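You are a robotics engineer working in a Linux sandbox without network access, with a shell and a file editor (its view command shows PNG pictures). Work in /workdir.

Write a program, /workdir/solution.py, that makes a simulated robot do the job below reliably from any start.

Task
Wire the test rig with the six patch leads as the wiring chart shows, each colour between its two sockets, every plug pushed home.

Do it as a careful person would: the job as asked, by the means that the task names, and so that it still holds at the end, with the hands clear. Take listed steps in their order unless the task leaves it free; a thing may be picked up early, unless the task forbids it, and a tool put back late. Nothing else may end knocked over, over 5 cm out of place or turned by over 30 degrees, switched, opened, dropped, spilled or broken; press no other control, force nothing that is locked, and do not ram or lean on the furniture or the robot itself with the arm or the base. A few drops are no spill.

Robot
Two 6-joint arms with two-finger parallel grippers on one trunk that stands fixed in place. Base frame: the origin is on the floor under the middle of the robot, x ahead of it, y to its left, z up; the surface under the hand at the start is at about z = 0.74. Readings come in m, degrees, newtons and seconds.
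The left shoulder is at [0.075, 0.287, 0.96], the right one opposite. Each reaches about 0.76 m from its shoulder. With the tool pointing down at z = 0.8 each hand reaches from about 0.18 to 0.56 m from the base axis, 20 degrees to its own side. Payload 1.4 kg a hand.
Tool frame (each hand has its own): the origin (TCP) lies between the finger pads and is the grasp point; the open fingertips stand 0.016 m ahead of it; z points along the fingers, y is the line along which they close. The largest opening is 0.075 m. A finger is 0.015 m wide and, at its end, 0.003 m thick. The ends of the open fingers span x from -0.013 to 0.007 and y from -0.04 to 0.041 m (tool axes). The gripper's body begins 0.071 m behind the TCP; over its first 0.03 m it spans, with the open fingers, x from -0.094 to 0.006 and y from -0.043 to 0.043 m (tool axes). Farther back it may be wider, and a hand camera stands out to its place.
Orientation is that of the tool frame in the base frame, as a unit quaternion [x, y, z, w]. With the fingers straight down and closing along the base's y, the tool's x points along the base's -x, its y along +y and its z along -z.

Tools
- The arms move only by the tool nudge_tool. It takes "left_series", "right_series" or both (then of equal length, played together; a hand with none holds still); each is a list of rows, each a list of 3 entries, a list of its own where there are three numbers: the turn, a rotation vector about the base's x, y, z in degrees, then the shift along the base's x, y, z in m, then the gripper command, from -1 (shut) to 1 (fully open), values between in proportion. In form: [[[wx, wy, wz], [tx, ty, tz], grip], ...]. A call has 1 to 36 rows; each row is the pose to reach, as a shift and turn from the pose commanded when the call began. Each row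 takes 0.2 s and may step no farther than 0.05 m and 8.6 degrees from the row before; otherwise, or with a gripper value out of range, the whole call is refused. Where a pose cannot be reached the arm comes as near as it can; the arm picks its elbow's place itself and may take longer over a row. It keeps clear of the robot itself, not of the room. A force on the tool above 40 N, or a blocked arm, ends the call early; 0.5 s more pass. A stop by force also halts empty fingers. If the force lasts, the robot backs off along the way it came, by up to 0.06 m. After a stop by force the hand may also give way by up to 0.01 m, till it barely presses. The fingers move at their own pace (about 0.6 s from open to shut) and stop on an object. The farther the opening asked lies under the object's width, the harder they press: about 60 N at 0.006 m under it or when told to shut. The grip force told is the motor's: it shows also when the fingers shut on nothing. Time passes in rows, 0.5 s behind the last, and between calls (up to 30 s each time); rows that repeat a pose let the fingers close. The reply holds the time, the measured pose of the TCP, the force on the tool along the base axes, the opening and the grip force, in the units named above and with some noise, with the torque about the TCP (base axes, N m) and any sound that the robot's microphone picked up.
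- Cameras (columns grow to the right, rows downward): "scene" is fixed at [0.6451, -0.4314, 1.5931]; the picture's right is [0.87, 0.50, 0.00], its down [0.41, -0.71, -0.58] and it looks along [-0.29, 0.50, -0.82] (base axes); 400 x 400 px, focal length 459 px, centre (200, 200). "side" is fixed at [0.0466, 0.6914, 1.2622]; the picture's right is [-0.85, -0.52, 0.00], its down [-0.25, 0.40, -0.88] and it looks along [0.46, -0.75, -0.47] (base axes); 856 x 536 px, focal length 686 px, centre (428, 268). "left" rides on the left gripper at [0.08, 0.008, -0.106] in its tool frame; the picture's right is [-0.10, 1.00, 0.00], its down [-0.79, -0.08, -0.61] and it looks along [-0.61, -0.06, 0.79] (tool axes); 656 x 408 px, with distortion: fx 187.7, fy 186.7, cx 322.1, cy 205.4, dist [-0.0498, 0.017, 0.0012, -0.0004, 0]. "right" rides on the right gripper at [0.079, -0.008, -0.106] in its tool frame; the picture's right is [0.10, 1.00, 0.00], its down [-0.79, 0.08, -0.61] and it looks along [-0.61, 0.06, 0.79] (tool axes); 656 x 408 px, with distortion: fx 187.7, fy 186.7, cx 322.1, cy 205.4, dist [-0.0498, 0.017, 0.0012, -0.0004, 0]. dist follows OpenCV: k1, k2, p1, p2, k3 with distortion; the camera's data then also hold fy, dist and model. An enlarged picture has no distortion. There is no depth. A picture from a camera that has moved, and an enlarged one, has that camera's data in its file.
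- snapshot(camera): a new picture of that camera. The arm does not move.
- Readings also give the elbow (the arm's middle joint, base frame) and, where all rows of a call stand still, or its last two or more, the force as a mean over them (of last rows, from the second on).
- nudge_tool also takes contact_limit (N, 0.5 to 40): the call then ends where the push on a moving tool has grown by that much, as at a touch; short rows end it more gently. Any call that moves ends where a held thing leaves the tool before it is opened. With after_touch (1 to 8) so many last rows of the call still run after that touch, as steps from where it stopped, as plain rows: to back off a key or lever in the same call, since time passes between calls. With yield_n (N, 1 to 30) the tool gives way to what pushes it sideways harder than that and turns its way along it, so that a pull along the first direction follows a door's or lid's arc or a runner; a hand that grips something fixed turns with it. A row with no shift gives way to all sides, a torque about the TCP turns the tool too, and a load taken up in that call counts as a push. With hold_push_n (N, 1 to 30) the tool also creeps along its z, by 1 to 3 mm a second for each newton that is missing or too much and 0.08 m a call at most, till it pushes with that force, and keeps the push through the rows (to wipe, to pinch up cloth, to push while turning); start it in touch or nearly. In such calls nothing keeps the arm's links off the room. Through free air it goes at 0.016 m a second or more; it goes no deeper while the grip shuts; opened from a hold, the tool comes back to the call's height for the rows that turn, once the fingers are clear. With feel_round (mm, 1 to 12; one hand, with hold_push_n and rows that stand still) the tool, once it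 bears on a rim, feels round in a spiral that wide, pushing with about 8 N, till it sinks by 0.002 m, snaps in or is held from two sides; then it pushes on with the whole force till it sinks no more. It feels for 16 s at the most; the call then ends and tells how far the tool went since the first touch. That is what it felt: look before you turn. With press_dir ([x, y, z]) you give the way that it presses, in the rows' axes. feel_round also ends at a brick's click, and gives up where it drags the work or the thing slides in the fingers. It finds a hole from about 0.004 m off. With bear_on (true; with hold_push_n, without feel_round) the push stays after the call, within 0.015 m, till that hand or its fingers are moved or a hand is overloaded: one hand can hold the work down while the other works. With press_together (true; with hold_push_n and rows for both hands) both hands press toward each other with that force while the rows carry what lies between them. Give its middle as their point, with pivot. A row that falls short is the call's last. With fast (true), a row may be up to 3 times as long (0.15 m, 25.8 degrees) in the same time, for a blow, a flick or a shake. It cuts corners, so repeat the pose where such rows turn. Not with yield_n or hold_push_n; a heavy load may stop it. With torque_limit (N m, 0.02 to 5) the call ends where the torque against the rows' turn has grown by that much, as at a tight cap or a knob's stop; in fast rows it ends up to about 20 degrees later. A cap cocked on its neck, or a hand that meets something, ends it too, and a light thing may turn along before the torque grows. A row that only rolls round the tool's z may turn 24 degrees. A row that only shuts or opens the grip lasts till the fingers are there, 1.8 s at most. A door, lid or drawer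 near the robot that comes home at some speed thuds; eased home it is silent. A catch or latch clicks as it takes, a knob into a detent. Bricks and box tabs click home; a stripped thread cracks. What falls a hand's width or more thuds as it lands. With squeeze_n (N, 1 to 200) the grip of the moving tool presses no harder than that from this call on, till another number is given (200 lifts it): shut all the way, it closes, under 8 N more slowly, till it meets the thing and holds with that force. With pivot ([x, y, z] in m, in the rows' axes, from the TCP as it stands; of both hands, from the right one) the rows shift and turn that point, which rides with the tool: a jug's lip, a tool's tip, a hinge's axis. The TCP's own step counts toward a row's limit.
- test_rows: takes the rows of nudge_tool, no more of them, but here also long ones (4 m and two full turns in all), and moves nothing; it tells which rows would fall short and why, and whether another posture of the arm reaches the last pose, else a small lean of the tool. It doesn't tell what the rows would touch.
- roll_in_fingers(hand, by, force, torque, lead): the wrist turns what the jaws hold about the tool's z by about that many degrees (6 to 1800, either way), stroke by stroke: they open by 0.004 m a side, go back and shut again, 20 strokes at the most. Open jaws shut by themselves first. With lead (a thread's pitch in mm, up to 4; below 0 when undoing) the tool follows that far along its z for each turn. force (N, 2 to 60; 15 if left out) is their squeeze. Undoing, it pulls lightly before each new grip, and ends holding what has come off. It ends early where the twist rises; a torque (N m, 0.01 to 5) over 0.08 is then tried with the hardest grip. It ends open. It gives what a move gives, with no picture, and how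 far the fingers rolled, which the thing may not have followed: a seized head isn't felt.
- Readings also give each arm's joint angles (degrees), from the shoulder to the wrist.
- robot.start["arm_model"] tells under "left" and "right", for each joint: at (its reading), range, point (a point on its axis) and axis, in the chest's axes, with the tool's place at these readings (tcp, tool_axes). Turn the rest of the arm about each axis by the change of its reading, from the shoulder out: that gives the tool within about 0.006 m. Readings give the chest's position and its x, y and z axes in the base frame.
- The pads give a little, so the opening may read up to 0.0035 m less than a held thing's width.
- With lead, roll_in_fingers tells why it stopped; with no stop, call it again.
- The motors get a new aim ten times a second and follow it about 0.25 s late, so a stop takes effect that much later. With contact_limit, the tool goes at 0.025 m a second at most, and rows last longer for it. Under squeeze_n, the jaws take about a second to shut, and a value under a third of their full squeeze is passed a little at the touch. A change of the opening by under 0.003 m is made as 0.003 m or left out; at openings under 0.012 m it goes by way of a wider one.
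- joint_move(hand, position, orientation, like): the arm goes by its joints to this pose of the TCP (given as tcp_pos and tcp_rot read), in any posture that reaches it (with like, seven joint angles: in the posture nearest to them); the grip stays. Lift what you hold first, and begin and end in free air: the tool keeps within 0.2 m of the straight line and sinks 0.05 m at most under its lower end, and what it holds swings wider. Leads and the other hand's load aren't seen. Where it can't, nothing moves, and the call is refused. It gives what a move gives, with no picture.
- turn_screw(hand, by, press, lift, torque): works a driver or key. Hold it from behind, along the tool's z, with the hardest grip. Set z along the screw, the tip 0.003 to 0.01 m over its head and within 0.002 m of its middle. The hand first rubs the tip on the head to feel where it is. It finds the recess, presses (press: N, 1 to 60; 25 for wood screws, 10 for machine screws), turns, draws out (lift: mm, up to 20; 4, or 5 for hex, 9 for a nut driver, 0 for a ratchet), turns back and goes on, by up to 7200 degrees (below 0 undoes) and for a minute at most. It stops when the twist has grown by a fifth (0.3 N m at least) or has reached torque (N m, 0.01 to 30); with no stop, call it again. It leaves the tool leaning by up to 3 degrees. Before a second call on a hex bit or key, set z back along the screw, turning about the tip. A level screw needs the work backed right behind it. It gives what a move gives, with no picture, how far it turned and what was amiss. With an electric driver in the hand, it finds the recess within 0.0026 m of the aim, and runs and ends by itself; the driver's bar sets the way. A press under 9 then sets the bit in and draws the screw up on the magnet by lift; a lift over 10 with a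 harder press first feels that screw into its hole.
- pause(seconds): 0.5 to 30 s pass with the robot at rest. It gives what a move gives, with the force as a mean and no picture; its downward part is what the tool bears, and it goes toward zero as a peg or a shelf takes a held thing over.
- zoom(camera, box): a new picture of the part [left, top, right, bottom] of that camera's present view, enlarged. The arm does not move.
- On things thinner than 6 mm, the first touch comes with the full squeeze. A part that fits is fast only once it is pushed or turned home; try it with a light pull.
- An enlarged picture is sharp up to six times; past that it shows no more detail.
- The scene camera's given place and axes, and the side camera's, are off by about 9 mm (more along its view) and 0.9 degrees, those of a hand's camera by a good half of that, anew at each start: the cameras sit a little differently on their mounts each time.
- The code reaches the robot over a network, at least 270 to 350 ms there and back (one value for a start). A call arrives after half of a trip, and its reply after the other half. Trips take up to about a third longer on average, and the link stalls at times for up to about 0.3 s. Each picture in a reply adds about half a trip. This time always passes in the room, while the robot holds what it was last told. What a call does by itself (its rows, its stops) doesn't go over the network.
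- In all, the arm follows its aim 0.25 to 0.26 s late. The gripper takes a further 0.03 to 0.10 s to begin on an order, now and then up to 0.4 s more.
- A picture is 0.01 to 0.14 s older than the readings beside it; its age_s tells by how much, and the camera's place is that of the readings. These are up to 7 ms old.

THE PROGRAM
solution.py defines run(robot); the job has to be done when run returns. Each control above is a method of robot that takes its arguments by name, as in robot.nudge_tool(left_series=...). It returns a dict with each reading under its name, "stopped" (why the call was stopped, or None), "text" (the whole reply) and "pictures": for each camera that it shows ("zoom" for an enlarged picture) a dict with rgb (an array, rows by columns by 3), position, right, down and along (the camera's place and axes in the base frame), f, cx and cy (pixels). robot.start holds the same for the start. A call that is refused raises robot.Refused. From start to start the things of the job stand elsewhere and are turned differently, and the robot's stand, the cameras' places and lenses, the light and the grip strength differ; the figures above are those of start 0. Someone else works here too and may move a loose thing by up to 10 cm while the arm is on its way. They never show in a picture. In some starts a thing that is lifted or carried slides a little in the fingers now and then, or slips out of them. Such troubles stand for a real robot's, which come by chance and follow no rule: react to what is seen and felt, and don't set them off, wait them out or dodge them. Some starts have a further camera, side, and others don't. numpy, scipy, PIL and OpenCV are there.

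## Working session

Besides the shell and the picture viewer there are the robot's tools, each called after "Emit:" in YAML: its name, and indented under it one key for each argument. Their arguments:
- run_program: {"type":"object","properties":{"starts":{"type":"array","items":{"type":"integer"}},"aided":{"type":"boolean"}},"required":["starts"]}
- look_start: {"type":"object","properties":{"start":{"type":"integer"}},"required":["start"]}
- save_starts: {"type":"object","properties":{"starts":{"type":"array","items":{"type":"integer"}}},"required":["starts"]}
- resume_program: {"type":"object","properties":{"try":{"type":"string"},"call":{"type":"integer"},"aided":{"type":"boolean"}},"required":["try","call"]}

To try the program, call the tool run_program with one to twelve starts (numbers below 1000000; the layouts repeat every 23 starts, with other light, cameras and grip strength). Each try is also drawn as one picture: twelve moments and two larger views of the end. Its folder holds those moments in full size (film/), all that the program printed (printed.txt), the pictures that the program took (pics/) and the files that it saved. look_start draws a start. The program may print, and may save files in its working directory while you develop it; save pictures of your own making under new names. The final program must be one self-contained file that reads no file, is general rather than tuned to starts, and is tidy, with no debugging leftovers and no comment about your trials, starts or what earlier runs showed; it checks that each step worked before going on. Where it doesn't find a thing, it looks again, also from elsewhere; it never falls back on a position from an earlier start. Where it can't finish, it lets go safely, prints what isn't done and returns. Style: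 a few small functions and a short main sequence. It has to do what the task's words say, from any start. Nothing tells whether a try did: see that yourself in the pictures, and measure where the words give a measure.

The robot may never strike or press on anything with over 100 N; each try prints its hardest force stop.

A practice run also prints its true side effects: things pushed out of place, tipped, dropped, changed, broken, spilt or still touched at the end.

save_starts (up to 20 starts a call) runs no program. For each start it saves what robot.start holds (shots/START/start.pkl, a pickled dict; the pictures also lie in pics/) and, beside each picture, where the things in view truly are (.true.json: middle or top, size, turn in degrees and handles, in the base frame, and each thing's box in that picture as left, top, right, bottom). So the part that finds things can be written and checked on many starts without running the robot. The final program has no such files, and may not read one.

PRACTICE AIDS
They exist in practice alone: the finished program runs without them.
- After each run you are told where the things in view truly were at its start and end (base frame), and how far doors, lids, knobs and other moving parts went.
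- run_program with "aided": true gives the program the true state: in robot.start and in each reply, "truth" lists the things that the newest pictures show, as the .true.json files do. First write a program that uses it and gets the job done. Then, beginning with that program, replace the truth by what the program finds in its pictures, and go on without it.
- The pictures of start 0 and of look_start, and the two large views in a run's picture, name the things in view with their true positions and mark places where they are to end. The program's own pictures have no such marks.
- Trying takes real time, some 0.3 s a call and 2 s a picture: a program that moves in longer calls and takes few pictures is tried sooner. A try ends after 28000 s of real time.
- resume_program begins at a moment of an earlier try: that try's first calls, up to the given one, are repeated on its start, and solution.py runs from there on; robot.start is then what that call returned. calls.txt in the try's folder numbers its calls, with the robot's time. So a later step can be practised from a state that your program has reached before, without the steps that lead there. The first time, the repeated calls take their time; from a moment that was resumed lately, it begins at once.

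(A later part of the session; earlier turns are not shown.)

```bash
cd /workdir; cat > dev/kin.py <<'EOF'
import numpy as np, pickle
from scipy.spatial.transform import Rotation as Rot
def unit(v): v=np.asarray(v,float); return v/np.linalg.norm(v)
def fk(model,q,chest=(0,0,.96)):
    R=np.eye(3);t=np.zeros(3)
    for a,p,ax,v in zip(model['at'],model['point'],model['axis'],q):
        r=Rot.from_rotvec(np.array(ax)*np.radians(v-a)).as_matrix(); p=np.array(p)
        t=t+R@(p-r@p); R=R@r
    return R@np.array(model['tcp'])+t+chest, R@np.array(model['tool_axes']).T
if __name__=='__main__':
  for st in (0,1,7):
    s=pickle.load(open(f'shots/{st}/start.pkl','rb'))
    for h in ('left','right'):
        m=s['arm_model'][h]; P=np.array(m['point']); A=np.array(m['axis']); T=np.array(m['tool_axes']).T
        print(h,m['at'],m['range'])
        n=A[1]; rad=np.cross(n,[0,0,1])
        # wrist point
        M=np.c_[A[5],-A[6]]; k=np.linalg.lstsq(M,P[6]-P[5],rcond=None)[0]; W=P[5]+k[0]*A[5]
        print('W in tool',(T.T@(W-m['tcp'])).round(4),'axis7',(T.T@A[6]).round(3),'base',P[0])
        pl=lambda X:np.array([(X-P[0])@rad,X[2]])
        p2,p4,p5,w=pl(P[1]),pl(P[3]),pl(P[4]),pl(W)
        ang=lambda v:np.degrees(np.arctan2(v[1],v[0]))
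        print('p2',p2.round(4),'L',[round(np.linalg.norm(v),4) for v in (p4-p2,p5-p4,w-p5)],'off',((W-P[0])@n).round(4))
        a1,a2,a3=ang(p4-p2),ang(p5-p4),ang(w-p5); q=m['at']
        print('az',np.degrees(np.arctan2(rad[1],rad[0])),q[0],'a1+q2',a1+q[1],'a2-a1+q4',a2-a1+q[3],'a3-a2+q5',a3-a2+q[4], 'tilt',np.degrees(np.arcsin(T[:,2]@n)),q[5], 'roll',np.degrees(np.arctan2(T[:,0]@np.cross(T[:,2],-rad),T[:,0]@-rad)),q[6])
EOF
python3 dev/kin.py
```

```text
left [40.81, 10.76, 0.01, 83.46, 85.43, 89.54, 40.6] [[-148.0, 173.0], [-88.0, 118.0], [0.0, 0.0], [2.0, 175.0], [-88.0, 88.0], [2.0, 178.0], [-118.0, 118.0]]
W in tool [-4.390e-02  1.000e-04 -1.663e-01] axis7 [ 0.  0. -1.] base [ 0.06    0.3    -0.0409]
p2 [0.02 0.  ] L [np.float64(0.264), np.float64(0.2523), np.float64(0.074)] off -0.0
az -40.80700247024334 40.81 a1+q2 90.0043630113124 a2-a1+q4 13.753256886354777 a3-a2+q5 -13.796200280711346 tilt -0.46047910498073114 89.54 roll -40.59238775461919 40.6
right [31.97, 17.36, 0.0, 81.52, 80.7, 89.62, 31.76] [[-148.0, 173.0], [-88.0, 118.0], [0.0, 0.0], [2.0, 175.0], [-88.0, 88.0], [2.0, 178.0], [-118.0, 118.0]]
W in tool [-0.044  -0.     -0.1663] axis7 [-0. -0.  1.] base [ 0.06   -0.3    -0.0409]
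p2 [0.02 0.  ] L [np.float64(0.264), np.float64(0.2523), np.float64(0.0741)] off -0.0
az 31.97197955194777 31.97 a1+q2 90.0066817004665 a2-a1+q4 13.762698742239394 a3-a2+q5 -13.818775532407173 tilt 0.38165459336936036 89.62 roll 31.753347961915818 31.76
left [-43.83, 3.31, 0.01, 98.05, 78.13, 90.59, -43.72] [[-148.0, 173.0], [-88.0, 118.0], [0.0, 0.0], [2.0, 175.0], [-88.0, 88.0], [2.0, 178.0], [-118.0, 118.0]]
W in tool [-0.044  -0.     -0.1663] axis7 [ 0. -0. -1.] base [ 0.06    0.3    -0.0409]
p2 [0.0199 0.    ] L [np.float64(0.264), np.float64(0.2522), np.float64(0.0741)] off 0.0
az 43.83317515879022 -43.83 a1+q2 89.9775010302725 a2-a1+q4 13.768355808931446 a3-a2+q5 -13.736005861789025 tilt 0.589754726562244 90.59 roll 43.71033319424789 -43.72
right [-22.23, 6.07, 0.0, 101.47, 72.39, 90.61, -22.03] [[-148.0, 173.0], [-88.0, 118.0], [0.0, 0.0], [2.0, 175.0], [-88.0, 88.0], [2.0, 178.0], [-118.0, 118.0]]
W in tool [-4.400e-02  1.000e-04 -1.663e-01] axis7 [ 0. -0.  1.] base [ 0.06   -0.3    -0.0409]
p2 [0.02 0.  ] L [np.float64(0.264), np.float64(0.2522), np.float64(0.0741)] off 0.0
az -22.228053057193637 -22.23 a1+q2 89.98457742938686 a2-a1+q4 13.78217648104092 a3-a2+q5 -13.79611587247706 tilt -0.6144717719770717 90.61 roll -22.027121482532284 -22.03
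left [-21.68, 6.0, 0.01, 101.51, 72.55, 90.6, -21.43] [[-148.0, 173.0], [-88.0, 118.0], [0.0, 0.0], [2.0, 175.0], [-88.0, 88.0], [2.0, 178.0], [-118.0, 118.0]]
W in tool [-0.0441 -0.     -0.1663] axis7 [-0. -0. -1.] base [ 0.06    0.3    -0.0409]
p2 [0.02 0.  ] L [np.float64(0.2641), np.float64(0.2522), np.float64(0.074)] off -0.0
az 21.677993889366768 -21.68 a1+q2 89.9890983430227 a2-a1+q4 13.746493482276733 a3-a2+q5 -13.700560275927316 tilt 0.6010145281329976 90.6 roll 21.426687021641534 -21.43
right [-44.68, 4.14, 0.0, 103.2, 72.22, 90.61, -44.64] [[-148.0, 173.0], [-88.0, 118.0], [0.0, 0.0], [2.0, 175.0], [-88.0, 88.0], [2.0, 178.0], [-118.0, 118.0]]
W in tool [-0.0441 -0.     -0.1663] axis7 [-0. -0.  1.] base [ 0.06   -0.3    -0.0409]
p2 [0.0199 0.    ] L [np.float64(0.264), np.float64(0.2522), np.float64(0.074)] off 0.0
az -44.683989146825034 -44.68 a1+q2 89.97739022661767 a2-a1+q4 13.793861997885855 a3-a2+q5 -13.765158714207175 tilt -0.6142064772680779 90.61 roll -44.636205676036084 -44.64
```

```bash
cd /workdir; cat > dev/ik.py <<'EOF'
import numpy as np
Z=np.array([0,0,1.])
def ik(hand,p,R):
    s=1 if hand=='left' else -1
    x,z=R[:,0],R[:,2]
    W=p-0.044*x-0.1663*z-np.array([0.06,0.3*s,0.96])
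    az=np.arctan2(W[1],W[0]); rad=np.array([np.cos(az),np.sin(az),0]); n=np.array([-rad[1],rad[0],0])
    a3=np.arctan2(z[2],z@rad); d3=np.cos(a3)*rad+np.sin(a3)*Z
    u,v=W@rad-0.02-0.074*np.cos(a3),W[2]-0.074*np.sin(a3)
    L1,L2=0.264,0.2523; D=np.hypot(u,v)
    c=(D*D-L1*L1-L2*L2)/(2*L1*L2)
    if abs(c)>1: return None
    b=np.arccos(c); a1=np.arctan2(v,u)+np.arctan2(L2*np.sin(b),L1+L2*np.cos(b)); a2=a1-b
    x0=np.cross(n,d3); roll=np.arctan2(np.cross(x0,x)@z,x0@x)
    d=np.degrees
    return np.array([-s*d(az),90-d(a1),d(b)+13.77,(d(a2-a3)-13.77+180)%360-180,90+s*d(np.arcsin(z@n)),-s*d(roll)])
LO=np.array([-148,-88,25,-88,2,-118]);HI=np.array([173,118,175,88,178,118])
def margin(hand,p,R):
    q=ik(hand,np.array(p,float),R)
    return -99 if q is None else min((q-LO).min(),(HI-q).min())
def frame(yaw,lean):
    # tool x horizontally toward yaw when lean=0; lean>0 tips z toward +x side (camera goes up)
    u=np.array([np.cos(np.radians(yaw)),np.sin(np.radians(yaw)),0]);c,s=np.cos(np.radians(lean)),np.sin(np.radians(lean))
    z=-c*Z+s*u; x=c*u+s*Z
    return np.c_[x,np.cross(z,x),z]
def spans(ok,vals):
    out=[];st=None
    for v,o in zip(vals,ok):
        if o and st is None: st=v
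        if not o and st is not None: out.append((st,pv));st=None
        pv=v
    if st is not None: out.append((st,pv))
    return ' '.join('%d..%d'%o for o in out) or '-'
if __name__=='__main__':
    print(ik('left',np.array([0.257,0.0903,1.0209]),frame(180,0)),ik('right',np.array([0.3139,-0.1129,0.993]),frame(180,0)))
    Y=np.arange(0,360,5)
    for lean,z in ((45,.748),(0,.75),(-25,.75),(-45,.80),(-25,.80)):
        print('lean',lean,'camera-side yaw ranges, left hand')
        for x in (0.25,0.32,0.4,0.48,0.56,0.62):
            print(x,' | '.join('%-18s'%spans([margin('left',[x,y,z],frame(a,lean))>3 for a in Y],Y) for y in (0.35,0.2,0.1,0,-0.1,-0.2)))
EOF
python3 dev/ik.py
```

```text
[41.02732834 11.0722496  83.08890705 85.83884335 90.         41.02732834] [32.13141404 17.7377217  81.06399304 81.19828526 90.         32.13141404]
lean 45 camera-side yaw ranges, left hand
0.25 50..340            | 10..295            | 0..125 140..270 355..355 | 0..65 180..250 355..355 | 0..35 195..240 350..355 | 0..5 215..230 350..355
0.32 55..330            | 25..145 175..295   | 10..95 190..275    | 5..60 200..260     | 0..35 215..245     | 0..5 230..240 355..355
0.4 60..135 245..320   | 35..105 220..295   | 25..80 220..275    | 15..55 220..260    | 10..30 235..250    | 5..5 245..245     
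0.48 60..110 265..310   | 40..90 245..290    | 30..70 240..280    | 25..45 245..265    | 15..20 250..255    | -                 
0.56 65..90 280..310    | 45..70 265..290    | 35..55 265..280    | 30..35 265..270    | -                  | -                 
0.62 65..75 295..305    | 50..55 285..290    | 40..40 280..280    | -                  | -                  | -                 
lean 0 camera-side yaw ranges, left hand
0.25 70..320            | 30..275            | 15..255            | 5..240             | 0..235             | 0..10 210..230 355..355
0.32 70..310            | 40..280            | 25..260            | 15..250            | 5..240             | -                 
0.4 70..310            | 45..285            | 30..270            | 20..255            | 15..45 215..245    | -                 
0.48 70..305            | 50..285            | 35..270            | 30..70 220..260    | -                  | -                 
0.56 70..130 240..305   | 50..105 235..285   | 40..55 260..275    | -                  | -                  | -                 
0.62 -                  | -                  | -                  | -                  | -                  | -                 
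lean -25 camera-side yaw ranges, left hand
0.25 95..295            | 50..255            | 30..240            | 15..230            | 10..220            | 30..195           
0.32 85..295            | 55..265            | 35..250            | 25..235            | 15..230            | 60..175           
0.4 85..295            | 60..270            | 45..255            | 30..245            | 40..220            | -                 
0.48 80..295            | 60..275            | 50..260            | 45..245            | 100..170           | -                 
0.56 80..295            | 65..275            | 80..235            | 120..180           | -                  | -                 
0.62 130..240           | 120..220           | -                  | -                  | -                  | -                 
lean -45 camera-side yaw ranges, left hand
0.25 115..155 235..275  | 70..120 185..235   | 45..220            | 30..215            | 20..210            | 30..190           
0.32 105..280           | 70..250            | 50..235            | 35..225            | 30..220            | 50..185           
0.4 95..280            | 70..255            | 55..245            | 45..235            | 50..210            | 70..175           
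0.48 90..280            | 70..260            | 60..250            | 60..230            | 75..200            | 105..155          
0.56 95..275            | 80..255            | 80..235            | 90..210            | 105..175           | -                 
0.62 115..255           | 105..235           | 105..215           | 115..190           | -                  | -                 
lean -25 camera-side yaw ranges, left hand
0.25 95..295            | 50..255            | 30..240            | 15..230            | 10..220            | 35..190           
0.32 85..295            | 55..265            | 35..250            | 25..235            | 15..230            | 70..165           
0.4 85..295            | 60..270            | 45..255            | 30..245            | 45..215            | -                 
0.48 80..295            | 60..275            | 50..260            | 50..240            | 110..165           | -                 
0.56 80..290            | 70..270            | 85..230            | 130..170           | -                  | -                 
0.62 135..235           | 125..215           | -                  | -                  | -                  | -                 
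```

```bash
cd /workdir; cat > dev/base.py <<'EOF'
import numpy as np, cv2, time, pickle
from scipy.spatial.transform import Rotation as Rot
from scipy.optimize import least_squares
Z=np.array([0,0,1.])
def frame(yaw,lean):
    u=np.array([np.cos(np.radians(yaw)),np.sin(np.radians(yaw)),0]);c,s=np.cos(np.radians(lean)),np.sin(np.radians(lean))
    z=-c*Z+s*u; x=c*u+s*Z
    return np.c_[x,np.cross(z,x),z]
class Bot:
    def __init__(s,robot):
        s.r=robot; s.last=dict(robot.start); s.log=[]
        s.grip={h:np.clip(s.last[h+'_grip_width']/0.0375-1,-1,1) for h in('left','right')}
    def pose(s,h): return np.array(s.last[h+'_tcp_pos']),Rot.from_quat(s.last[h+'_tcp_rot']).as_matrix()
    def call(s,**k):
        s.last=s.r.nudge_tool(**k)
        if s.last['stopped']: print('stopped',s.last['stopped'])
        return s.last
    def rel(s,h,d=(0,0,0),w=(0,0,0),grip=None,step=0.03,turn=6,hold=0,**k):
        if grip is not None: s.grip[h]=grip
        d=np.array(d,float);w=np.array(w,float)
        n=int(max(1,np.ceil(np.linalg.norm(d)/step),np.ceil(np.linalg.norm(w)/turn)))
        rows=[[(w*i/n).tolist(),(d*i/n).tolist(),float(s.grip[h])] for i in range(1,n+1)]
        rows+=rows[-1:]*hold
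        return s.call(**{h+'_series':rows},**k)
    def go(s,h,p,R=None,n=1,**k):
        for _ in range(n):
            p0,R0=s.pose(h)
            w=np.degrees(Rot.from_matrix(R@R0.T).as_rotvec()) if R is not None else (0,0,0)
            s.rel(h,np.array(p)-p0,w,**k)
    def zoom(s,cam,box,tag=''):
        r=s.r.zoom(camera=cam,box=[int(round(b)) for b in box]); c=r['pictures']['zoom']
        s.log.append(dict(tag=tag,cam=cam,pic=c,state={k:v for k,v in s.last.items() if k not in('pictures','text')},truth=r.get('truth')))
        return c
    def campose(s,h):
        p,R=s.pose(h); sg=1 if h=='left' else -1
        c=s.r.start['pictures'][h]; p0=np.array(s.r.start[h+'_tcp_pos']);R0=Rot.from_quat(s.r.start[h+'_tcp_rot']).as_matrix()
        M=R@R0.T
        return dict(c,position=p+M@(c['position']-p0),right=M@c['right'],down=M@c['down'],along=M@c['along'])
    def look(s,cam,X,half,tag=''):
        c=s.campose(cam) if cam in('left','right') else s.r.start['pictures'][cam]
        d=np.array(X)-c['position']; z=d@c['along']; f=c['f']
        u=c['cx']+f*(d@c['right'])/z; v=c['cy']+f*(d@c['down'])/z; r=max(f*half/z,10)
        H,W=c['rgb'].shape[:2]
        return s.zoom(cam,[np.clip(u-r,0,W-20),np.clip(v-r,0,H-20),np.clip(u+r,20,W),np.clip(v+r,20,H)],tag)
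    def save(s): pickle.dump(s.log,open('log.pkl','wb'))
    def show(s,h,tag=''):
        l=s.last; print(tag,'t',l['time'],l[h+'_tcp_pos'],'F',l[h+'_force'],'w',l[h+'_grip_width'],l[h+'_grasp_force'],'q',l[h+'_joint angles'])
EOF
cat > dev/e2.py <<'EOF'
def run(robot):
    b=Bot(robot); rng=np.random.default_rng(1)
    C=np.array([0.478,-0.015,0.772])
    for h,sg in (('right',-1),('left',1)):
        o='left' if h=='right' else 'right'
        b.go(o,[0.27,-sg*0.42,0.98],frame(180,0),grip=-1)
        b.go(h,[0.4,sg*0.1,0.95],frame(180,0),grip=-1)
        k=0
        while k<26:
            yaw=180+sg*rng.uniform(-100,40); lean=rng.uniform(-40,25); R=frame(yaw,lean)
            dist=rng.uniform(0.2,0.3); view=R@np.array([-0.33,0,0.944])
            p=C-view*dist-R@np.array([0.08,0,-0.106])
            if p[2]<0.84 or p[0]>0.55 or margin(h,p,R)<6 or (p+R@[0.1,0,-0.11])[2]<0.86 or (p+R@[-0.094,0,-0.07])[0]>0.6: continue
            p0,R0=b.pose(h)
            if np.degrees(Rot.from_matrix(R@R0.T).magnitude())>70: continue
            b.go(h,p,R,step=0.04,turn=8,hold=1); k+=1
            print(h,k,round(yaw),round(lean),(b.pose(h)[0]-p).round(4),np.degrees(Rot.from_matrix(b.pose(h)[1]@R.T).as_rotvec()).round(1),b.last[h+'_force'])
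            b.look(h,C,0.12,'rig')
    b.save()
EOF
cat > dev/mk.sh <<'EOF'
#!/bin/bash
cd /workdir; (cat dev/base.py; sed '/^if __name__/,$d' dev/ik.py; cat "$@") > solution.py
EOF
chmod +x dev/mk.sh; dev/mk.sh dev/e2.py
```

```text
(no output)
```

Emit:
run_program:
  starts: [0,23]

```text
start 0: the program ran to its end; ended at 148 s after 108 calls; force stops 0; side effects: none; picture: runs/004_start0/film.png
truly, at the start (base frame, m): red patch lead middle [0.254, -0.335, 0.742]; red plug middle [0.354, -0.288, 0.746], turned 124.0 degrees; red plug middle [0.335, -0.259, 0.746], turned 124.0 degrees; orange patch lead middle [0.279, 0.238, 0.742]; orange plug middle [0.39, 0.243, 0.746], turned 101.0 degrees; orange plug middle [0.383, 0.276, 0.746], turned 101.0 degrees; black patch lead middle [0.371, -0.047, 0.744]; black plug middle [0.353, 0.063, 0.746], turned -157.0 degrees; black plug middle [0.322, 0.049, 0.746], turned -157.0 degrees; yellow patch lead middle [0.298, -0.048, 0.742]; yellow plug middle [0.319, -0.157, 0.746], turned 20.0 degrees; yellow plug middle [0.351, -0.145, 0.746], turned 20.0 degrees; white patch lead middle [0.397, 0.208, 0.742]; white plug middle [0.501, 0.18, 0.746], turned 78.0 degrees; white plug middle [0.508, 0.214, 0.746], turned 78.0 degrees; blue patch lead middle [0.347, -0.213, 0.742]
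truly, at the end (base frame, m): red patch lead middle [0.254, -0.335, 0.742]; red plug middle [0.354, -0.288, 0.746], turned 124.0 degrees; red plug middle [0.335, -0.259, 0.746], turned 124.0 degrees; orange patch lead middle [0.279, 0.238, 0.742]; orange plug middle [0.39, 0.243, 0.746], turned 101.0 degrees; orange plug middle [0.383, 0.276, 0.746], turned 101.0 degrees; black patch lead middle [0.371, -0.047, 0.744]; black plug middle [0.353, 0.063, 0.746], turned -157.0 degrees; black plug middle [0.322, 0.049, 0.746], turned -157.0 degrees; yellow patch lead middle [0.298, -0.048, 0.742]; yellow plug middle [0.319, -0.157, 0.746], turned 20.0 degrees; yellow plug middle [0.351, -0.145, 0.746], turned 20.0 degrees; white patch lead middle [0.397, 0.208, 0.742]; white plug middle [0.501, 0.18, 0.746], turned 78.0 degrees; white plug middle [0.508, 0.214, 0.746], turned 78.0 degrees; blue patch lead middle [0.347, -0.213, 0.742]
0 161 -32 [-0.0012 -0.0003 -0.009 ] [-0.7  1.  -1.4] [2.2, 3.5, 0.8]
right 21 162 -15 [0.0002 0.0025 0.0104] [ 0.7 -1.9  0.4] [-5.2, -3.5, -3.3]
right 22 175 -11 [0.0005 0.0002 0.0018] [-0.2  0.1 -0.1] [-7.4, -5.1, -1.8]
right 23 153 -39 [-0.     -0.0038 -0.0117] [-0.5  1.6  0.1] [0.2, -0.8, 0.6]
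right 24 217 -16 [-0.0005  0.0029  0.0087] [ 0.9 -0.6 -0.6] [-7.7, -4.0, -1.7]
right 25 262 -26 [ 0.0014  0.0005 -0.0062] [-0.4  0.4  0.2] [0.9, 1.1, -1.3]
right 26 275 -28 [-0.0024 -0.0005  0.0062] [ 0.  -0.3  0.1] [-1.5, -0.3, -1.4]
left 1 160 -30 [-0.0015 -0.001  -0.0062] [0.6 1.1 0.6] [4.2, -4.8, -0.3]
left 2 180 -22 [-0.0017 -0.002   0.0086] [-0.3 -1.3 -1.3] [-5.5, 5.0, -0.4]
left 3 155 -11 [ 0.0026  0.0009 -0.0012] [ 0.8 -0.5  0.8] [-7.8, 5.8, -2.8]
left 4 97 -17 [-0.0008  0.0004  0.0036] [ 0.3 -0.3  0.2] [-2.4, 0.6, 0.9]
left 5 164 -23 [ 0.0019  0.0021 -0.0122] [-0.1  1.1 -0.3] [4.8, -3.1, 0.5]
left 6 120 -34 [-0.0001 -0.0028  0.0023] [-0.5  0.2  0.4] [4.0, -2.4, 0.5]
left 7 134 -39 [0.0021 0.0003 0.0109] [-0.7 -1.2 -0.8] [0.8, -0.1, 1.6]
left 8 110 -13 [-0.0022  0.0024 -0.0047] [ 0.1 -0.1  1. ] [-6.5, 4.8, -1.8]
left 9 99 -15 [ 0.0002 -0.0011  0.0008] [ 0.7 -0.8 -0.2] [-4.2, 2.6, -0.4]
left 10 83 -36 [ 0.0009 -0.0012 -0.0097] [ 1.1  0.7 -0.2] [-0.2, -0.2, -0.6]
left 11 150 -12 [-0.0009  0.0018  0.0089] [-0.9 -0.9 -0.6] [-3.3, 3.0, -0.4]
left 12 88 -15 [-0.0013 -0.0016  0.0009] [ 0.5 -0.8  0.5] [-6.6, 3.3, -0.9]
left 13 89 -37 [ 0.0011  0.0015 -0.0101] [ 0.6  1.1 -0.3] [6.1, -3.4, -0.1]
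left 14 131 -36 [0.001  0.0006 0.0014] [ 0.3 -0.5  0. ] [3.7, -1.0, -0.1]
left 15 87 -36 [-0.0028 -0.0017  0.0082] [-0.4 -0.7  0.1] [-2.4, -0.2, 1.1]
left 16 117 -22 [-0.0001  0.0029 -0.0133] [-0.1  1.5 -0.3] [0.1, 1.6, -1.7]
left 17 184 -32 [ 0.0018 -0.0011  0.0116] [ 0.1 -0.8  0.2] [-2.3, 4.2, -1.3]
left 18 196 -28 [-0.002  -0.0011  0.0009] [ 0.4 -0.5 -0.5] [-4.1, 5.1, -1.1]
left 19 197 -37 [ 0.0001  0.0001 -0.0096] [0.7 1.7 0. ] [2.9, -6.0, 0.8]
left 20 169 -15 [ 0.0008 -0.0005  0.0094] [-0.6 -1.5  1.2] [-5.0, 4.8, -2.8]
left 21 109 -17 [ 0.0004 -0.0009  0.0014] [ 0.5 -0.1 -0.2] [-6.6, 3.5, -1.0]
left 22 140 -32 [ 0.002   0.0014 -0.0076] [ 0.2  1.2 -0.6] [4.7, -2.9, 0.9]
left 23 166 -24 [-0.0007  0.0015  0.006 ] [-0.4 -1.1  0.3] [-6.4, 5.7, -0.7]
left 24 170 -22 [-0.002   0.0001 -0.0124] [ 0.8  1.5 -0.3] [0.5, 1.0, -2.0]
left 25 110 -19 [ 0.0007 -0.0017  0.0127] [-1.2 -0.8  0.9] [-5.7, 3.3, -1.7]
left 26 136 -17 [ 0.0034 -0.0014 -0.0084] [-0.4  0.7 -0.8] [5.2, -3.5, 0.8]

start 23: the program ran to its end; ended at 143 s after 108 calls; force stops 0; side effects: none; picture: runs/004_start23/film.png
truly, at the start (base frame, m): red patch lead middle [0.254, -0.335, 0.742]; red plug middle [0.354, -0.288, 0.746], turned 124.0 degrees; red plug middle [0.335, -0.259, 0.746], turned 124.0 degrees; orange patch lead middle [0.279, 0.238, 0.742]; orange plug middle [0.39, 0.243, 0.746], turned 101.0 degrees; orange plug middle [0.383, 0.276, 0.746], turned 101.0 degrees; black patch lead middle [0.371, -0.047, 0.744]; black plug middle [0.353, 0.063, 0.746], turned -157.0 degrees; black plug middle [0.322, 0.049, 0.746], turned -157.0 degrees; yellow patch lead middle [0.298, -0.048, 0.742]; yellow plug middle [0.319, -0.157, 0.746], turned 20.0 degrees;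 yellow plug middle [0.351, -0.145, 0.746], turned 20.0 degrees; white patch lead middle [0.397, 0.208, 0.742]; white plug middle [0.501, 0.18, 0.746], turned 78.0 degrees; white plug middle [0.508, 0.214, 0.746], turned 78.0 degrees; blue patch lead middle [0.347, -0.213, 0.742]
truly, at the end (base frame, m): red patch lead middle [0.254, -0.335, 0.742]; red plug middle [0.354, -0.288, 0.746], turned 124.0 degrees; red plug middle [0.335, -0.259, 0.746], turned 124.0 degrees; orange patch lead middle [0.279, 0.238, 0.742]; orange plug middle [0.39, 0.243, 0.746], turned 101.0 degrees; orange plug middle [0.383, 0.276, 0.746], turned 101.0 degrees; black patch lead middle [0.371, -0.047, 0.744]; black plug middle [0.353, 0.063, 0.746], turned -157.0 degrees; black plug middle [0.322, 0.049, 0.746], turned -157.0 degrees; yellow patch lead middle [0.298, -0.048, 0.742]; yellow plug middle [0.319, -0.157, 0.746], turned 20.0 degrees; yellow plug middle [0.351, -0.145, 0.746], turned 20.0 degrees; white patch lead middle [0.397, 0.208, 0.742]; white plug middle [0.501, 0.18, 0.746], turned 78.0 degrees; white plug middle [0.508, 0.214, 0.746], turned 78.0 degrees; blue patch lead middle [0.347, -0.213, 0.742]
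t 20 161 -32 [-0.0016  0.0004 -0.0141] [-0.9  1.1 -1. ] [3.9, 4.7, 0.2]
right 21 162 -15 [0.0015 0.0007 0.0094] [ 0.7 -1.5 -0.1] [-6.2, -5.0, -3.4]
right 22 175 -11 [-0.0022 -0.0014  0.0003] [-0.5  0.1  0.1] [-9.3, -6.0, -1.6]
right 23 153 -39 [ 0.0016 -0.0033 -0.007 ] [-0.2  1.2  0.6] [4.3, 5.7, 0.4]
right 24 217 -16 [-0.0008  0.0049  0.0092] [ 1.  -0.8 -1. ] [-9.7, -5.3, -2.1]
right 25 262 -26 [ 0.0027  0.0004 -0.0041] [-0.7 -0.   0. ] [-1.9, 0.1, 0.5]
right 26 275 -28 [-0.0019  0.0003  0.0031] [-0.1 -0.2  0.1] [-5.6, -0.9, -1.6]
left 1 160 -30 [ 0.0007  0.0001 -0.0062] [0.5 1.  0.4] [3.8, -2.9, 0.6]
left 2 180 -22 [-0.003  -0.0003  0.0057] [-0.3 -0.8 -0.8] [-5.6, 5.5, -0.7]
left 3 155 -11 [ 0.0033 -0.0016  0.0035] [ 0.2 -1.1  0.5] [1.9, -2.0, 1.5]
left 4 97 -17 [-0.0026  0.0026  0.0011] [ 0.9 -0.2  0.2] [1.0, -1.1, 0.7]
left 5 164 -23 [ 0.0027  0.0021 -0.0124] [ 0.   0.8 -0.7] [4.8, -3.5, 0.5]
left 6 120 -34 [-0.0013 -0.0023  0.0036] [-0.3  0.4  0.8] [5.6, -3.8, 0.3]
left 7 134 -39 [0.0042 0.0017 0.0114] [-1.  -1.4 -0.6] [-0.4, 0.5, 2.4]
left 8 110 -13 [-0.0037  0.0003 -0.0032] [ 0.2 -0.2  0.6] [-7.4, 5.8, -2.6]
left 9 99 -15 [-0.0004 -0.0029 -0.0006] [ 0.6 -0.5 -0.2] [-7.0, 3.0, -1.0]
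left 10 83 -36 [ 0.0024  0.0023 -0.0109] [ 0.9  1.  -0.1] [-1.0, -0.4, -0.7]
left 11 150 -12 [-0.0032 -0.0007  0.0102] [-0.3 -1.1 -0.9] [-5.8, 5.6, -2.7]
left 12 88 -15 [ 0.0005 -0.0009 -0.0003] [ 0.7 -0.6  0.5] [-10.7, 5.1, -3.1]
left 13 89 -37 [-0.0015  0.0018 -0.0114] [ 0.8  1.  -0.1] [6.1, -2.7, 0.2]
left 14 131 -36 [0.0034 0.0003 0.0026] [ 0.  -0.3 -0.7] [6.1, -1.9, -0.3]
left 15 87 -36 [-0.0026 -0.002   0.0069] [-0.8 -0.9  0.9] [-7.0, 2.7, -0.4]
left 16 117 -22 [-0.0007  0.0018 -0.0142] [ 0.1  1.5 -0.4] [1.0, -0.1, -2.6]
left 17 184 -32 [0.0034 0.001  0.016 ] [-0.1 -0.9 -0.3] [-3.3, 4.4, -1.3]
left 18 196 -28 [-0.0055 -0.0032 -0.0011] [ 0.5 -0.  -0.4] [-3.9, 6.1, -1.1]
left 19 197 -37 [ 0.0014  0.0027 -0.0097] [1.1 1.7 0.8] [3.7, -5.6, 1.2]
left 20 169 -15 [ 0.0016 -0.0003  0.0091] [-1.5 -1.5  0.9] [-8.2, 6.4, -2.8]
left 21 109 -17 [ 0.0004 -0.0027  0.0024] [ 0.3 -0.6 -0.1] [-3.3, 2.8, -1.2]
left 22 140 -32 [ 0.0028  0.0018 -0.0068] [ 0.2  1.4 -0.7] [4.2, -2.4, 0.6]
left 23 166 -24 [-0.0038 -0.0018  0.006 ] [-0.3 -0.7  0. ] [-5.4, 4.6, -0.6]
left 24 170 -22 [ 0.0004 -0.0002 -0.0107] [0.7 0.7 0.1] [-1.4, 1.8, -1.8]
left 25 110 -19 [-0.001   0.0016  0.0093] [-0.8 -0.7  0.6] [-5.9, 2.6, -1.3]
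left 26 136 -17 [ 0.0036  0.0012 -0.0059] [-0.2  0.9 -0.4] [-0.7, 0.6, -2.1]
```

```bash
ls /workdir/runs
```

```text
003_start0
004_start0
004_start23
```

```bash
cd /workdir; cat > dev/rig.py <<'EOF'
import numpy as np, cv2, pickle, itertools
from scipy.spatial.transform import Rotation as Rot
S=np.array([(64,178),(64,142),(64,56),(64,-30),(64,-74),(0,178),(0,142),(0,78),(0,39),(0,0),(0,-39),(0,-78)])*1e-3
def proj(c,X):
    d=np.asarray(X)-c['position']; z=d@c['along']
    return np.stack([c['cx']+c['f']*(d@c['right'])/z-.5,c['cy']+c['f']*(d@c['down'])/z-.5],-1)
def ortho(c,O,ex,ey,n,m,res):
    g=np.stack(np.meshgrid(np.arange(m),np.arange(n))[::-1],-1)*res
    uv=proj(c,O+g[...,:1]*ex+g[...,1:]*ey).astype(np.float32)
    return cv2.remap(c['rgb'],uv[...,0],uv[...,1],cv2.INTER_LINEAR),uv
def ringk(res):
    r=int(0.009/res); y,x=np.mgrid[-r:r+1,-r:r+1]; d=np.hypot(x,y)*res
    return cv2.GaussianBlur(((d<0.007)&(d>0.0032)).astype(np.float32),(0,0),0.7)
def find(c):
    res=0.001;O=np.array([0.3,-0.3,0.772])
    im,uv=ortho(c,O,np.array([1,0,0]),np.array([0,1,0]),400,650,res)
    g=im.min(2).astype(np.float32); k=ringk(res); r=k.shape[0]//2
    s=cv2.matchTemplate(g,k,cv2.TM_CCOEFF_NORMED)
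    pk=np.argwhere((s==cv2.dilate(s,np.ones((11,11))))&(s>0.6))
    P=(pk+r)*res; best=[]
    pc=P@[1,1j]; sc=S@[1,1j]
    for a,b in itertools.permutations(range(len(P)),2):
        for i,j in itertools.combinations(range(12),2):
            q=(pc[b]-pc[a])/(sc[j]-sc[i])
            if abs(q-1)>0.4 or abs(sc[j]-sc[i])<0.1: continue
            D=abs((pc[a]+q*(sc-sc[i]))[:,None]-pc); m=[(k,D[k].argmin()) for k in range(12) if D[k].min()<0.008]
            if len(m)>len(best): best=m
    if len(best)<7: return None
    obj=np.array([[*S[k],0] for k,_ in best]); img=np.array([uv[tuple(pk[j]+r)] for _,j in best],float)
    K=np.array([[c['f'],0,c['cx']-.5],[0,c['f'],c['cy']-.5],[0,0,1]])
    Rc=np.array([c['right'],c['down'],c['along']])
    rv=Rot.from_matrix(Rc).as_rotvec(); tv=Rc@(np.array([.446,-.066,.772])-c['position'])
    for it in range(3):
        _,rv,tv=cv2.solvePnP(obj,img,K,None,rv.copy(),tv.copy(),True)
        R=Rot.from_rotvec(rv.ravel()).as_matrix(); cc=dict(c,position=-R.T@tv.ravel(),right=R[0],down=R[1],along=R[2])
        err=proj(cc,obj)-img
        if it==2: break
        res=0.00025;k=ringk(res); new=[]
        for o in obj:
            p,_=ortho(cc,o-[0.012,0.012,0],np.array([1,0,0]),np.array([0,1,0]),97,97,res)
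            s=cv2.matchTemplate(p.min(2).astype(np.float32),k,cv2.TM_CCOEFF_NORMED); i,j=np.unravel_index(s[1:-1,1:-1].argmax(),(s.shape[0]-2,)*2); i+=1;j+=1
            di=.5*(s[i-1,j]-s[i+1,j])/(s[i-1,j]+s[i+1,j]-2*s[i,j]);dj=.5*(s[i,j-1]-s[i,j+1])/(s[i,j-1]+s[i,j+1]-2*s[i,j])
            h=s.shape[0]//2; new.append(proj(cc,o+np.array([i+di-h,j+dj-h,0])*res))
        img=np.array(new)
    return cc,[k for k,_ in best],obj,img,err
if __name__=='__main__':
    out={}
    for run in ('004_start0','004_start23'):
        L=pickle.load(open(f'runs/{run}/log.pkl','rb')); o=[]
        for e in L:
            r=find(e['pic'])
            if r is None: print('none'); continue
            cc,ids,obj,img,err=r
            c=e['pic']; Rc=np.array([c['right'],c['down'],c['along']]);Rt=np.array([cc['right'],cc['down'],cc['along']])
            M=Rc.T@Rt
            if run=='004_start0': print(e['cam'],len(ids),'rms %.2f'%np.sqrt((err**2).mean()),np.degrees(Rot.from_matrix(M).as_rotvec()).round(1),(c['position']-M@cc['position']).round(3))
            o.append(dict(cam=e['cam'],state=e['state'],ids=ids,img=img,pic={k:v for k,v in c.items() if k!='rgb'},cc={k:v for k,v in cc.items() if k!='rgb'}))
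        out[run]=o
    pickle.dump(out,open('dev/pnp.pkl','wb'))
EOF
time python3 dev/rig.py | awk 'NR%2==0'
```

```text
right 12 rms 0.02 [ 2.4 -0.7 -1.3] [ 0.446 -0.046  0.782]
right 10 rms 0.16 [ 1.6 -0.6 -1.4] [ 0.444 -0.057  0.783]
right 12 rms 0.02 [ 2.4 -0.4 -1.1] [ 0.441 -0.048  0.785]
right 12 rms 0.02 [ 2.8 -0.5 -1.2] [ 0.442 -0.043  0.781]
right 12 rms 0.02 [ 2.3 -0.6 -1.5] [ 0.446 -0.045  0.781]
right 12 rms 0.03 [ 2.7 -0.5 -1.4] [ 0.443 -0.047  0.783]
right 12 rms 0.02 [ 2.8 -0.6 -1.1] [ 0.441 -0.045  0.783]
right 9 rms 0.19 [ 1.5 -0.7 -1.3] [ 0.444 -0.059  0.783]
right 11 rms 0.03 [ 2.2 -0.6 -1.2] [ 0.441 -0.049  0.784]
right 12 rms 0.25 [ 3.  -0.5 -1.2] [ 0.442 -0.043  0.78 ]
right 12 rms 0.03 [ 2.1 -0.6 -1.5] [ 0.445 -0.047  0.782]
right 11 rms 0.03 [ 2.  -0.5 -1.4] [ 0.442 -0.051  0.783]
right 8 rms 0.01 [ 1.2 -0.7 -1.4] [ 0.446 -0.06   0.782]
left 12 rms 0.03 [-1.3  0.2 -1.8] [ 0.444 -0.064  0.781]
left 9 rms 0.34 [-2.  -0.4 -1.9] [ 0.447 -0.062  0.782]
left 11 rms 0.02 [-1.2 -1.1 -2. ] [ 0.446 -0.062  0.784]
left 8 rms 0.38 [-1.6  0.2 -2.2] [ 0.444 -0.064  0.782]
left 9 rms 0.02 [-1.7 -1.6 -1.7] [ 0.449 -0.061  0.784]
left 9 rms 0.27 [-1.9 -0.6 -1.9] [ 0.447 -0.063  0.782]
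left 11 rms 0.02 [-0.9 -1.  -2.2] [ 0.443 -0.065  0.783]
left 9 rms 0.02 [-1.6 -0.7 -2.2] [ 0.444 -0.065  0.784]
left 12 rms 0.03 [-1.3  0.8 -1.6] [ 0.442 -0.068  0.78 ]
left 12 rms 0.03 [-1.5  0.2 -1.9] [ 0.443 -0.066  0.782]
left 12 rms 0.02 [-1.  -0.6 -2.2] [ 0.442 -0.067  0.784]
left 12 rms 0.02 [-1.4  0.2 -2.1] [ 0.442 -0.068  0.783]
left 11 rms 0.03 [-1.5 -0.3 -2.2] [ 0.443 -0.066  0.783]
real	0m6.853s
user	0m6.724s
sys	0m0.407s
```

```bash
cd /workdir; cat > dev/fit.py <<'EOF'
import numpy as np,pickle,sys
sys.path.insert(0,'dev')
from scipy.spatial.transform import Rotation as Rot
from scipy.optimize import least_squares
from rig import S,proj
D=pickle.load(open('dev/pnp.pkl','rb'))
st=pickle.load(open('shots/0/start.pkl','rb'))
J=[0,1,3,4,5,6]
def axes(m,q):
    R=np.eye(3);t=np.array([0,0,.96]);P=[];A=[]
    for a,p,ax,v in zip(m['at'],m['point'],m['axis'],q):
        p=np.array(p);P.append(R@p+t);A.append(R@ax)
        r=Rot.from_rotvec(np.array(ax)*np.radians(v-a)).as_matrix()
        t=t+R@(p-r@p); R=R@r
    return np.array(P)[J],np.array(A)[J],R@m['tcp']+t
for run,obs in D.items():
  good=[]
  for o in obs:
    e=proj(o['cc'],np.c_[S[o['ids']],np.zeros(len(o['ids']))])-o['img']
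    if np.sqrt((e**2).mean())<0.08: good.append(o)
  for o in good:
    h=o['cam'];P,A,tcp=axes(st['arm_model'][h],o['state'][h+'_joint angles']);o['P'],o['A']=P,A
    # gravity lever
    ms=[(P[2]+P[1])/2,(P[3]+P[2])/2,P[3],(P[5]+tcp)/2]; w=[1.2,1.0,0.6,0.9]; first=[1,2,3,5]
    o['g']=np.array([sum(wi*np.cross(mi-P[j],[0,0,-9.8])@A[j] for wi,mi,fi in zip(w,ms,first) if j<=fi) for j in range(6)])
    o['q']=np.array(o['state'][h+'_joint angles'])[J]
  for mode in ('off','off+grav','off+grav+gain','off+grav+scale'):
    def res(x):
        out=[]
        for o in good:
            k=0 if o['cam']=='left' else 1; v=x[5+24*k:5+24*k+24]; c=o['pic']
            dq=v[:6].copy()
            if 'grav' in mode: dq+=v[12:18]*o['g']
            if 'gain' in mode: dq+=v[18:24]*np.radians(o['q']-[0,45,60,45,90,0])
            R=np.array([c['right'],c['down'],c['along']]).T; p=c['position']+R@v[6:9]; R=R@Rot.from_rotvec(v[9:12]).as_matrix()
            for j in range(5,-1,-1):
                r=Rot.from_rotvec(o['A'][j]*dq[j]).as_matrix(); p=o['P'][j]+r@(p-o['P'][j]); R=r@R
            Rr=Rot.from_rotvec([0,0,x[3]]).as_matrix(); cc=o['cc']
            Rt=Rr@np.array([cc['right'],cc['down'],cc['along']]).T; pt=Rr@cc['position']*(1+(x[4] if 'scale' in mode else 0))+x[:3]
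            M=R@Rt.T
            tip=np.array([0,0,0.13])
            out.append(np.r_[(p+R@tip-pt-Rt@tip)*1000,np.degrees(Rot.from_matrix(M).as_rotvec())*3])
        return np.array(out)
    x0=np.zeros(53);x0[:3]=[.446,-.066,.772]
    w=np.r_[[0.1]*4,1,np.tile(np.r_[[20]*6,[150]*3,[60]*3,[20]*6,[10]*6],2)]
    r=least_squares(lambda x:np.r_[res(x).ravel(),(x-x0)*w],x0); e=res(r.x)
    print(run,len(good),mode,'rms mm',e[:,:3].std(0).round(2),'deg',(e[:,3:].std(0)/3).round(2),'rig',r.x[:5].round(4))
    if mode in('off+grav','off+grav+gain'):
      for k in (0,1):
        v=r.x[5+24*k:5+24*k+24]; print('   off',np.degrees(v[:6]).round(1),'cam',(v[6:9]*1e3).round(1),np.degrees(v[9:12]).round(1),'grav',np.degrees(v[12:18]).round(2),'gain',v[18:].round(3))
EOF
time python3 dev/fit.py
```

```text
004_start0 39 off rms mm [0.66 0.85 0.73] deg [0.09 0.07 0.12] rig [ 0.4419 -0.0625  0.7699 -0.0031  0.    ]
004_start0 39 off+grav rms mm [0.65 0.84 0.68] deg [0.09 0.07 0.12] rig [ 0.4423 -0.0616  0.771  -0.0034 -0.    ]
   off [0.7 0.1 0.9 0.  1.5 1.9] cam [ 0.3 -2.2  4. ] [-0.1  0.4  0. ] grav [-0.    0.    0.04 -0.18 -0.37 -0.15] gain [ 0. -0. -0. -0. -0.  0.]
   off [ 0.1  0.5  2.9  1.   0.9 -1.4] cam [-3.9 -5.7  7.9] [-0.3 -0.1 -0.1] grav [ 0.   -0.02 -0.47  0.58 -0.38  0.08] gain [0. 0. 0. 0. 0. 0.]
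004_start0 39 off+grav+gain rms mm [0.65 0.82 0.64] deg [0.07 0.05 0.11] rig [ 0.4438 -0.0615  0.7718 -0.0037 -0.    ]
   off [ 0.9 -0.3  0.9  0.2  1.5  1.8] cam [ 0.5 -1.2  2.6] [ 0.1  0.4 -0. ] grav [ 0.    0.06 -0.04 -0.99 -1.12 -0.05] gain [-0.008 -0.009  0.001 -0.008 -0.002 -0.004]
   off [ 0.2  0.3  1.5  1.5  0.9 -1.5] cam [-4.1 -5.6  7.7] [-0.3 -0.1 -0.1] grav [-0.    0.04 -0.38  0.01 -0.39  0.08] gain [-0.005  0.007  0.015  0.006  0.     0.001]
004_start0 39 off+grav+scale rms mm [0.64 0.84 0.68] deg [0.09 0.07 0.12] rig [ 0.4426 -0.0614  0.7705 -0.0034 -0.0049]
004_start23 42 off rms mm [0.64 0.81 0.74] deg [0.09 0.06 0.12] rig [ 0.4417 -0.0636  0.7707 -0.0037  0.    ]
004_start23 42 off+grav rms mm [0.61 0.81 0.7 ] deg [0.08 0.06 0.12] rig [ 0.4421 -0.0637  0.7713 -0.0043 -0.    ]
   off [0.9 0.4 0.8 0.1 1.5 1.5] cam [ 2.1  1.8 -0.6] [ 0.3  0.2 -0.3] grav [ 0.   -0.02  0.   -0.08 -0.02 -0.02] gain [-0. -0. -0.  0.  0.  0.]
   off [-0.  -0.1  3.2  0.9  1.  -0.9] cam [ 1.6 -0.3 -4.3] [ 0.4 -0.4 -0.4] grav [ 0.   -0.01 -0.45  0.49 -0.37  0.01] gain [0. 0. 0. 0. 0. 0.]
004_start23 42 off+grav+gain rms mm [0.6  0.81 0.67] deg [0.07 0.06 0.11] rig [ 0.4435 -0.063   0.7701 -0.0028 -0.    ]
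   off [ 0.8  0.2  1.  -0.2  1.5  1.5] cam [ 2.2  1.7 -0.5] [ 0.3  0.1 -0.3] grav [ 0.    0.01 -0.04  0.32 -0.16 -0.01] gain [-0.001 -0.003  0.002  0.007 -0.001 -0.001]
   off [ 0.1  0.1  2.1  1.3  1.  -1. ] cam [ 1.5 -1.1 -3.6] [ 0.3 -0.3 -0.4] grav [-0.    0.03 -0.41  0.11 -0.84  0.05] gain [-0.003  0.009  0.015  0.006 -0.008  0.001]
004_start23 42 off+grav+scale rms mm [0.61 0.8  0.69] deg [0.08 0.06 0.12] rig [ 0.4425 -0.0635  0.7707 -0.0042 -0.0067]
real	0m12.684s
user	0m16.013s
sys	0m0.059s
```

```bash
cd /workdir; cat > dev/kin2.py <<'EOF'
import numpy as np, cv2, time, pickle
from scipy.spatial.transform import Rotation as Rot
from scipy.optimize import least_squares
Z=np.array([0,0,1.])
SIDE={'left':1,'right':-1}
UPPER,FORE,WRIST=0.264,0.2523,0.074
TOOL=np.array([0.044,0,0.1663])
def frame(yaw,lean):
    u=np.array([np.cos(np.radians(yaw)),np.sin(np.radians(yaw)),0]);c,s=np.cos(np.radians(lean)),np.sin(np.radians(lean))
    z=-c*Z+s*u; x=c*u+s*Z
    return np.c_[x,np.cross(z,x),z]
def ik(hand,p,R):
    x,z=R[:,0],R[:,2]
    W=p-R@TOOL-np.array([0.06,0.3*SIDE[hand],0.96])
    az=np.arctan2(W[1],W[0]); rad=np.array([np.cos(az),np.sin(az),0]); n=np.array([-rad[1],rad[0],0])
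    a3=np.arctan2(z[2],z@rad); a3=(a3+1.5*np.pi)%(2*np.pi)-1.5*np.pi; d3=np.cos(a3)*rad+np.sin(a3)*Z
    u,v=W@rad-0.02-WRIST*np.cos(a3),W[2]-WRIST*np.sin(a3)
    b=np.arccos(np.clip((u*u+v*v-UPPER**2-FORE**2)/(2*UPPER*FORE),-1,1)); a1=np.arctan2(v,u)+np.arctan2(FORE*np.sin(b),UPPER+FORE*np.cos(b))
    x0=np.cross(n,d3)
    return np.degrees([az,np.pi/2-a1,b,a1-b-a3,np.arcsin(z@n),np.arctan2(np.cross(x0,x)@z,x0@x)])+[0,0,13.77,-13.77,0,0]
def fk(hand,q):
    az,t2,b,w,tilt,roll=np.radians(q-np.array([0,0,13.77,-13.77,0,0]))
    rad=np.array([np.cos(az),np.sin(az),0]); n=np.array([-rad[1],rad[0],0])
    d1,d2,d3=(np.cos(a)*rad+np.sin(a)*Z for a in np.pi/2-np.cumsum([t2,b,w]))
    z=np.cos(tilt)*d3+np.sin(tilt)*n; x0=np.cross(n,d3); x=np.cos(roll)*x0+np.sin(roll)*np.cross(z,x0)
    R=np.c_[x,np.cross(z,x),z]
    return np.array([0.06,0.3*SIDE[hand],0.96])+0.02*rad+UPPER*d1+FORE*d2+WRIST*d3+R@TOOL,R
EOF
cat > dev/e3.py <<'EOF'
def run(robot):
    h='right'; last=[robot.start]; rng=np.random.default_rng(0)
    def meas(): return ik(h,np.array(last[0][h+'_tcp_pos']),Rot.from_quat(last[0][h+'_tcp_rot']).as_matrix())
    cmd=[meas()]; L=[]
    def go(q,n=1,hold=0,tag=''):
        p0,R0=fk(h,cmd[0]); rows=[]
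        for i in range(1,n+1):
            p,R=fk(h,cmd[0]+(q-cmd[0])*i/n); rows.append([np.degrees(Rot.from_matrix(R@R0.T).as_rotvec()).tolist(),(p-p0).tolist(),-1])
        last[0]=robot.nudge_tool(right_series=rows+rows[-1:]*hold); cmd[0]=q.copy()
        L.append((tag,last[0]['time'],q.copy(),meas(),last[0][h+'_force'],last[0]['stopped']))
    def wait(s):
        last[0]=robot.pause(seconds=s); L.append(('wait',last[0]['time'],cmd[0].copy(),meas(),last[0][h+'_force'],None))
    q0=ik(h,np.array([0.45,-0.1,0.87]),frame(190,-35))
    go(q0,10,tag='big'); wait(.5); wait(1); wait(3)
    for sg in (1,-1,-1,1):
        for i in range(7): go(cmd[0]+sg*0.3,tag='s%d'%sg)
        wait(1)
    for sg in (1,-1,-1,1):
        go(cmd[0]+sg*3,3,tag='m%d'%sg); wait(1)
    with open('out.txt','w') as f:
        for t in L: print('%-5s %5.1f'%t[:2],(t[2]-q0).round(2),(t[3]-t[2]).round(2),((fk(h,t[3])[0]-fk(h,t[2])[0])*1e3).round(1),t[4],t[5] or '',file=f)
EOF
cat dev/kin2.py dev/e3.py > solution.py; python3 -c "
import sys;sys.path.insert(0,'dev')
from kin2 import *
p=np.array([.4,.1,.8]);R=frame(150,-30);q=ik('left',p,R);print(q,fk('left',q)[0]-p,abs(fk('left',q)[1]-R).max())"
```

```text
[-30.52555946  23.93167459 122.56849655   3.5008726    0.26277697
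  -0.45515104] [5.55111512e-17 4.16333634e-17 0.00000000e+00] 1.1102230246251565e-16
```

Emit:
run_program:
  starts: [1]

```text
start 1: the program ran to its end; ended at 62 s after 44 calls; force stops 0; side effects: none; picture: runs/005_start1/film.png
truly, at the start (base frame, m): red patch lead middle [0.48, -0.157, 0.742]; red plug middle [0.589, -0.165, 0.746], turned 91.0 degrees; red plug middle [0.588, -0.131, 0.746], turned 91.0 degrees; orange patch lead middle [0.534, 0.357, 0.742]; orange plug middle [0.644, 0.344, 0.746], turned 92.0 degrees; orange plug middle [0.642, 0.378, 0.746], turned 92.0 degrees; black patch lead middle [0.413, 0.111, 0.742]; black plug middle [0.399, 0.221, 0.746], turned -164.0 degrees; black plug middle [0.366, 0.212, 0.746], turned -164.0 degrees; yellow patch lead middle [0.363, 0.05, 0.742]; yellow plug middle [0.33, -0.056, 0.746], turned -9.0 degrees; yellow plug middle [0.363, -0.061, 0.746], turned -9.0 degrees; white patch lead middle [0.415, 0.306, 0.742]; white plug middle [0.525, 0.292, 0.746], turned 92.0 degrees; white plug middle [0.524, 0.326, 0.746], turned 92.0 degrees; blue patch lead middle [0.334, -0.092, 0.742]
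truly, at the end (base frame, m): red patch lead middle [0.48, -0.157, 0.742]; red plug middle [0.589, -0.165, 0.746], turned 91.0 degrees; red plug middle [0.588, -0.131, 0.746], turned 91.0 degrees; orange patch lead middle [0.534, 0.357, 0.742]; orange plug middle [0.644, 0.344, 0.746], turned 92.0 degrees; orange plug middle [0.642, 0.378, 0.746], turned 92.0 degrees; black patch lead middle [0.413, 0.111, 0.742]; black plug middle [0.399, 0.221, 0.746], turned -164.0 degrees; black plug middle [0.366, 0.212, 0.746], turned -164.0 degrees; yellow patch lead middle [0.363, 0.05, 0.742]; yellow plug middle [0.33, -0.056, 0.746], turned -9.0 degrees; yellow plug middle [0.363, -0.061, 0.746], turned -9.0 degrees; white patch lead middle [0.415, 0.306, 0.742]; white plug middle [0.525, 0.292, 0.746], turned 92.0 degrees; white plug middle [0.524, 0.326, 0.746], turned 92.0 degrees; blue patch lead middle [0.334, -0.092, 0.742]
```

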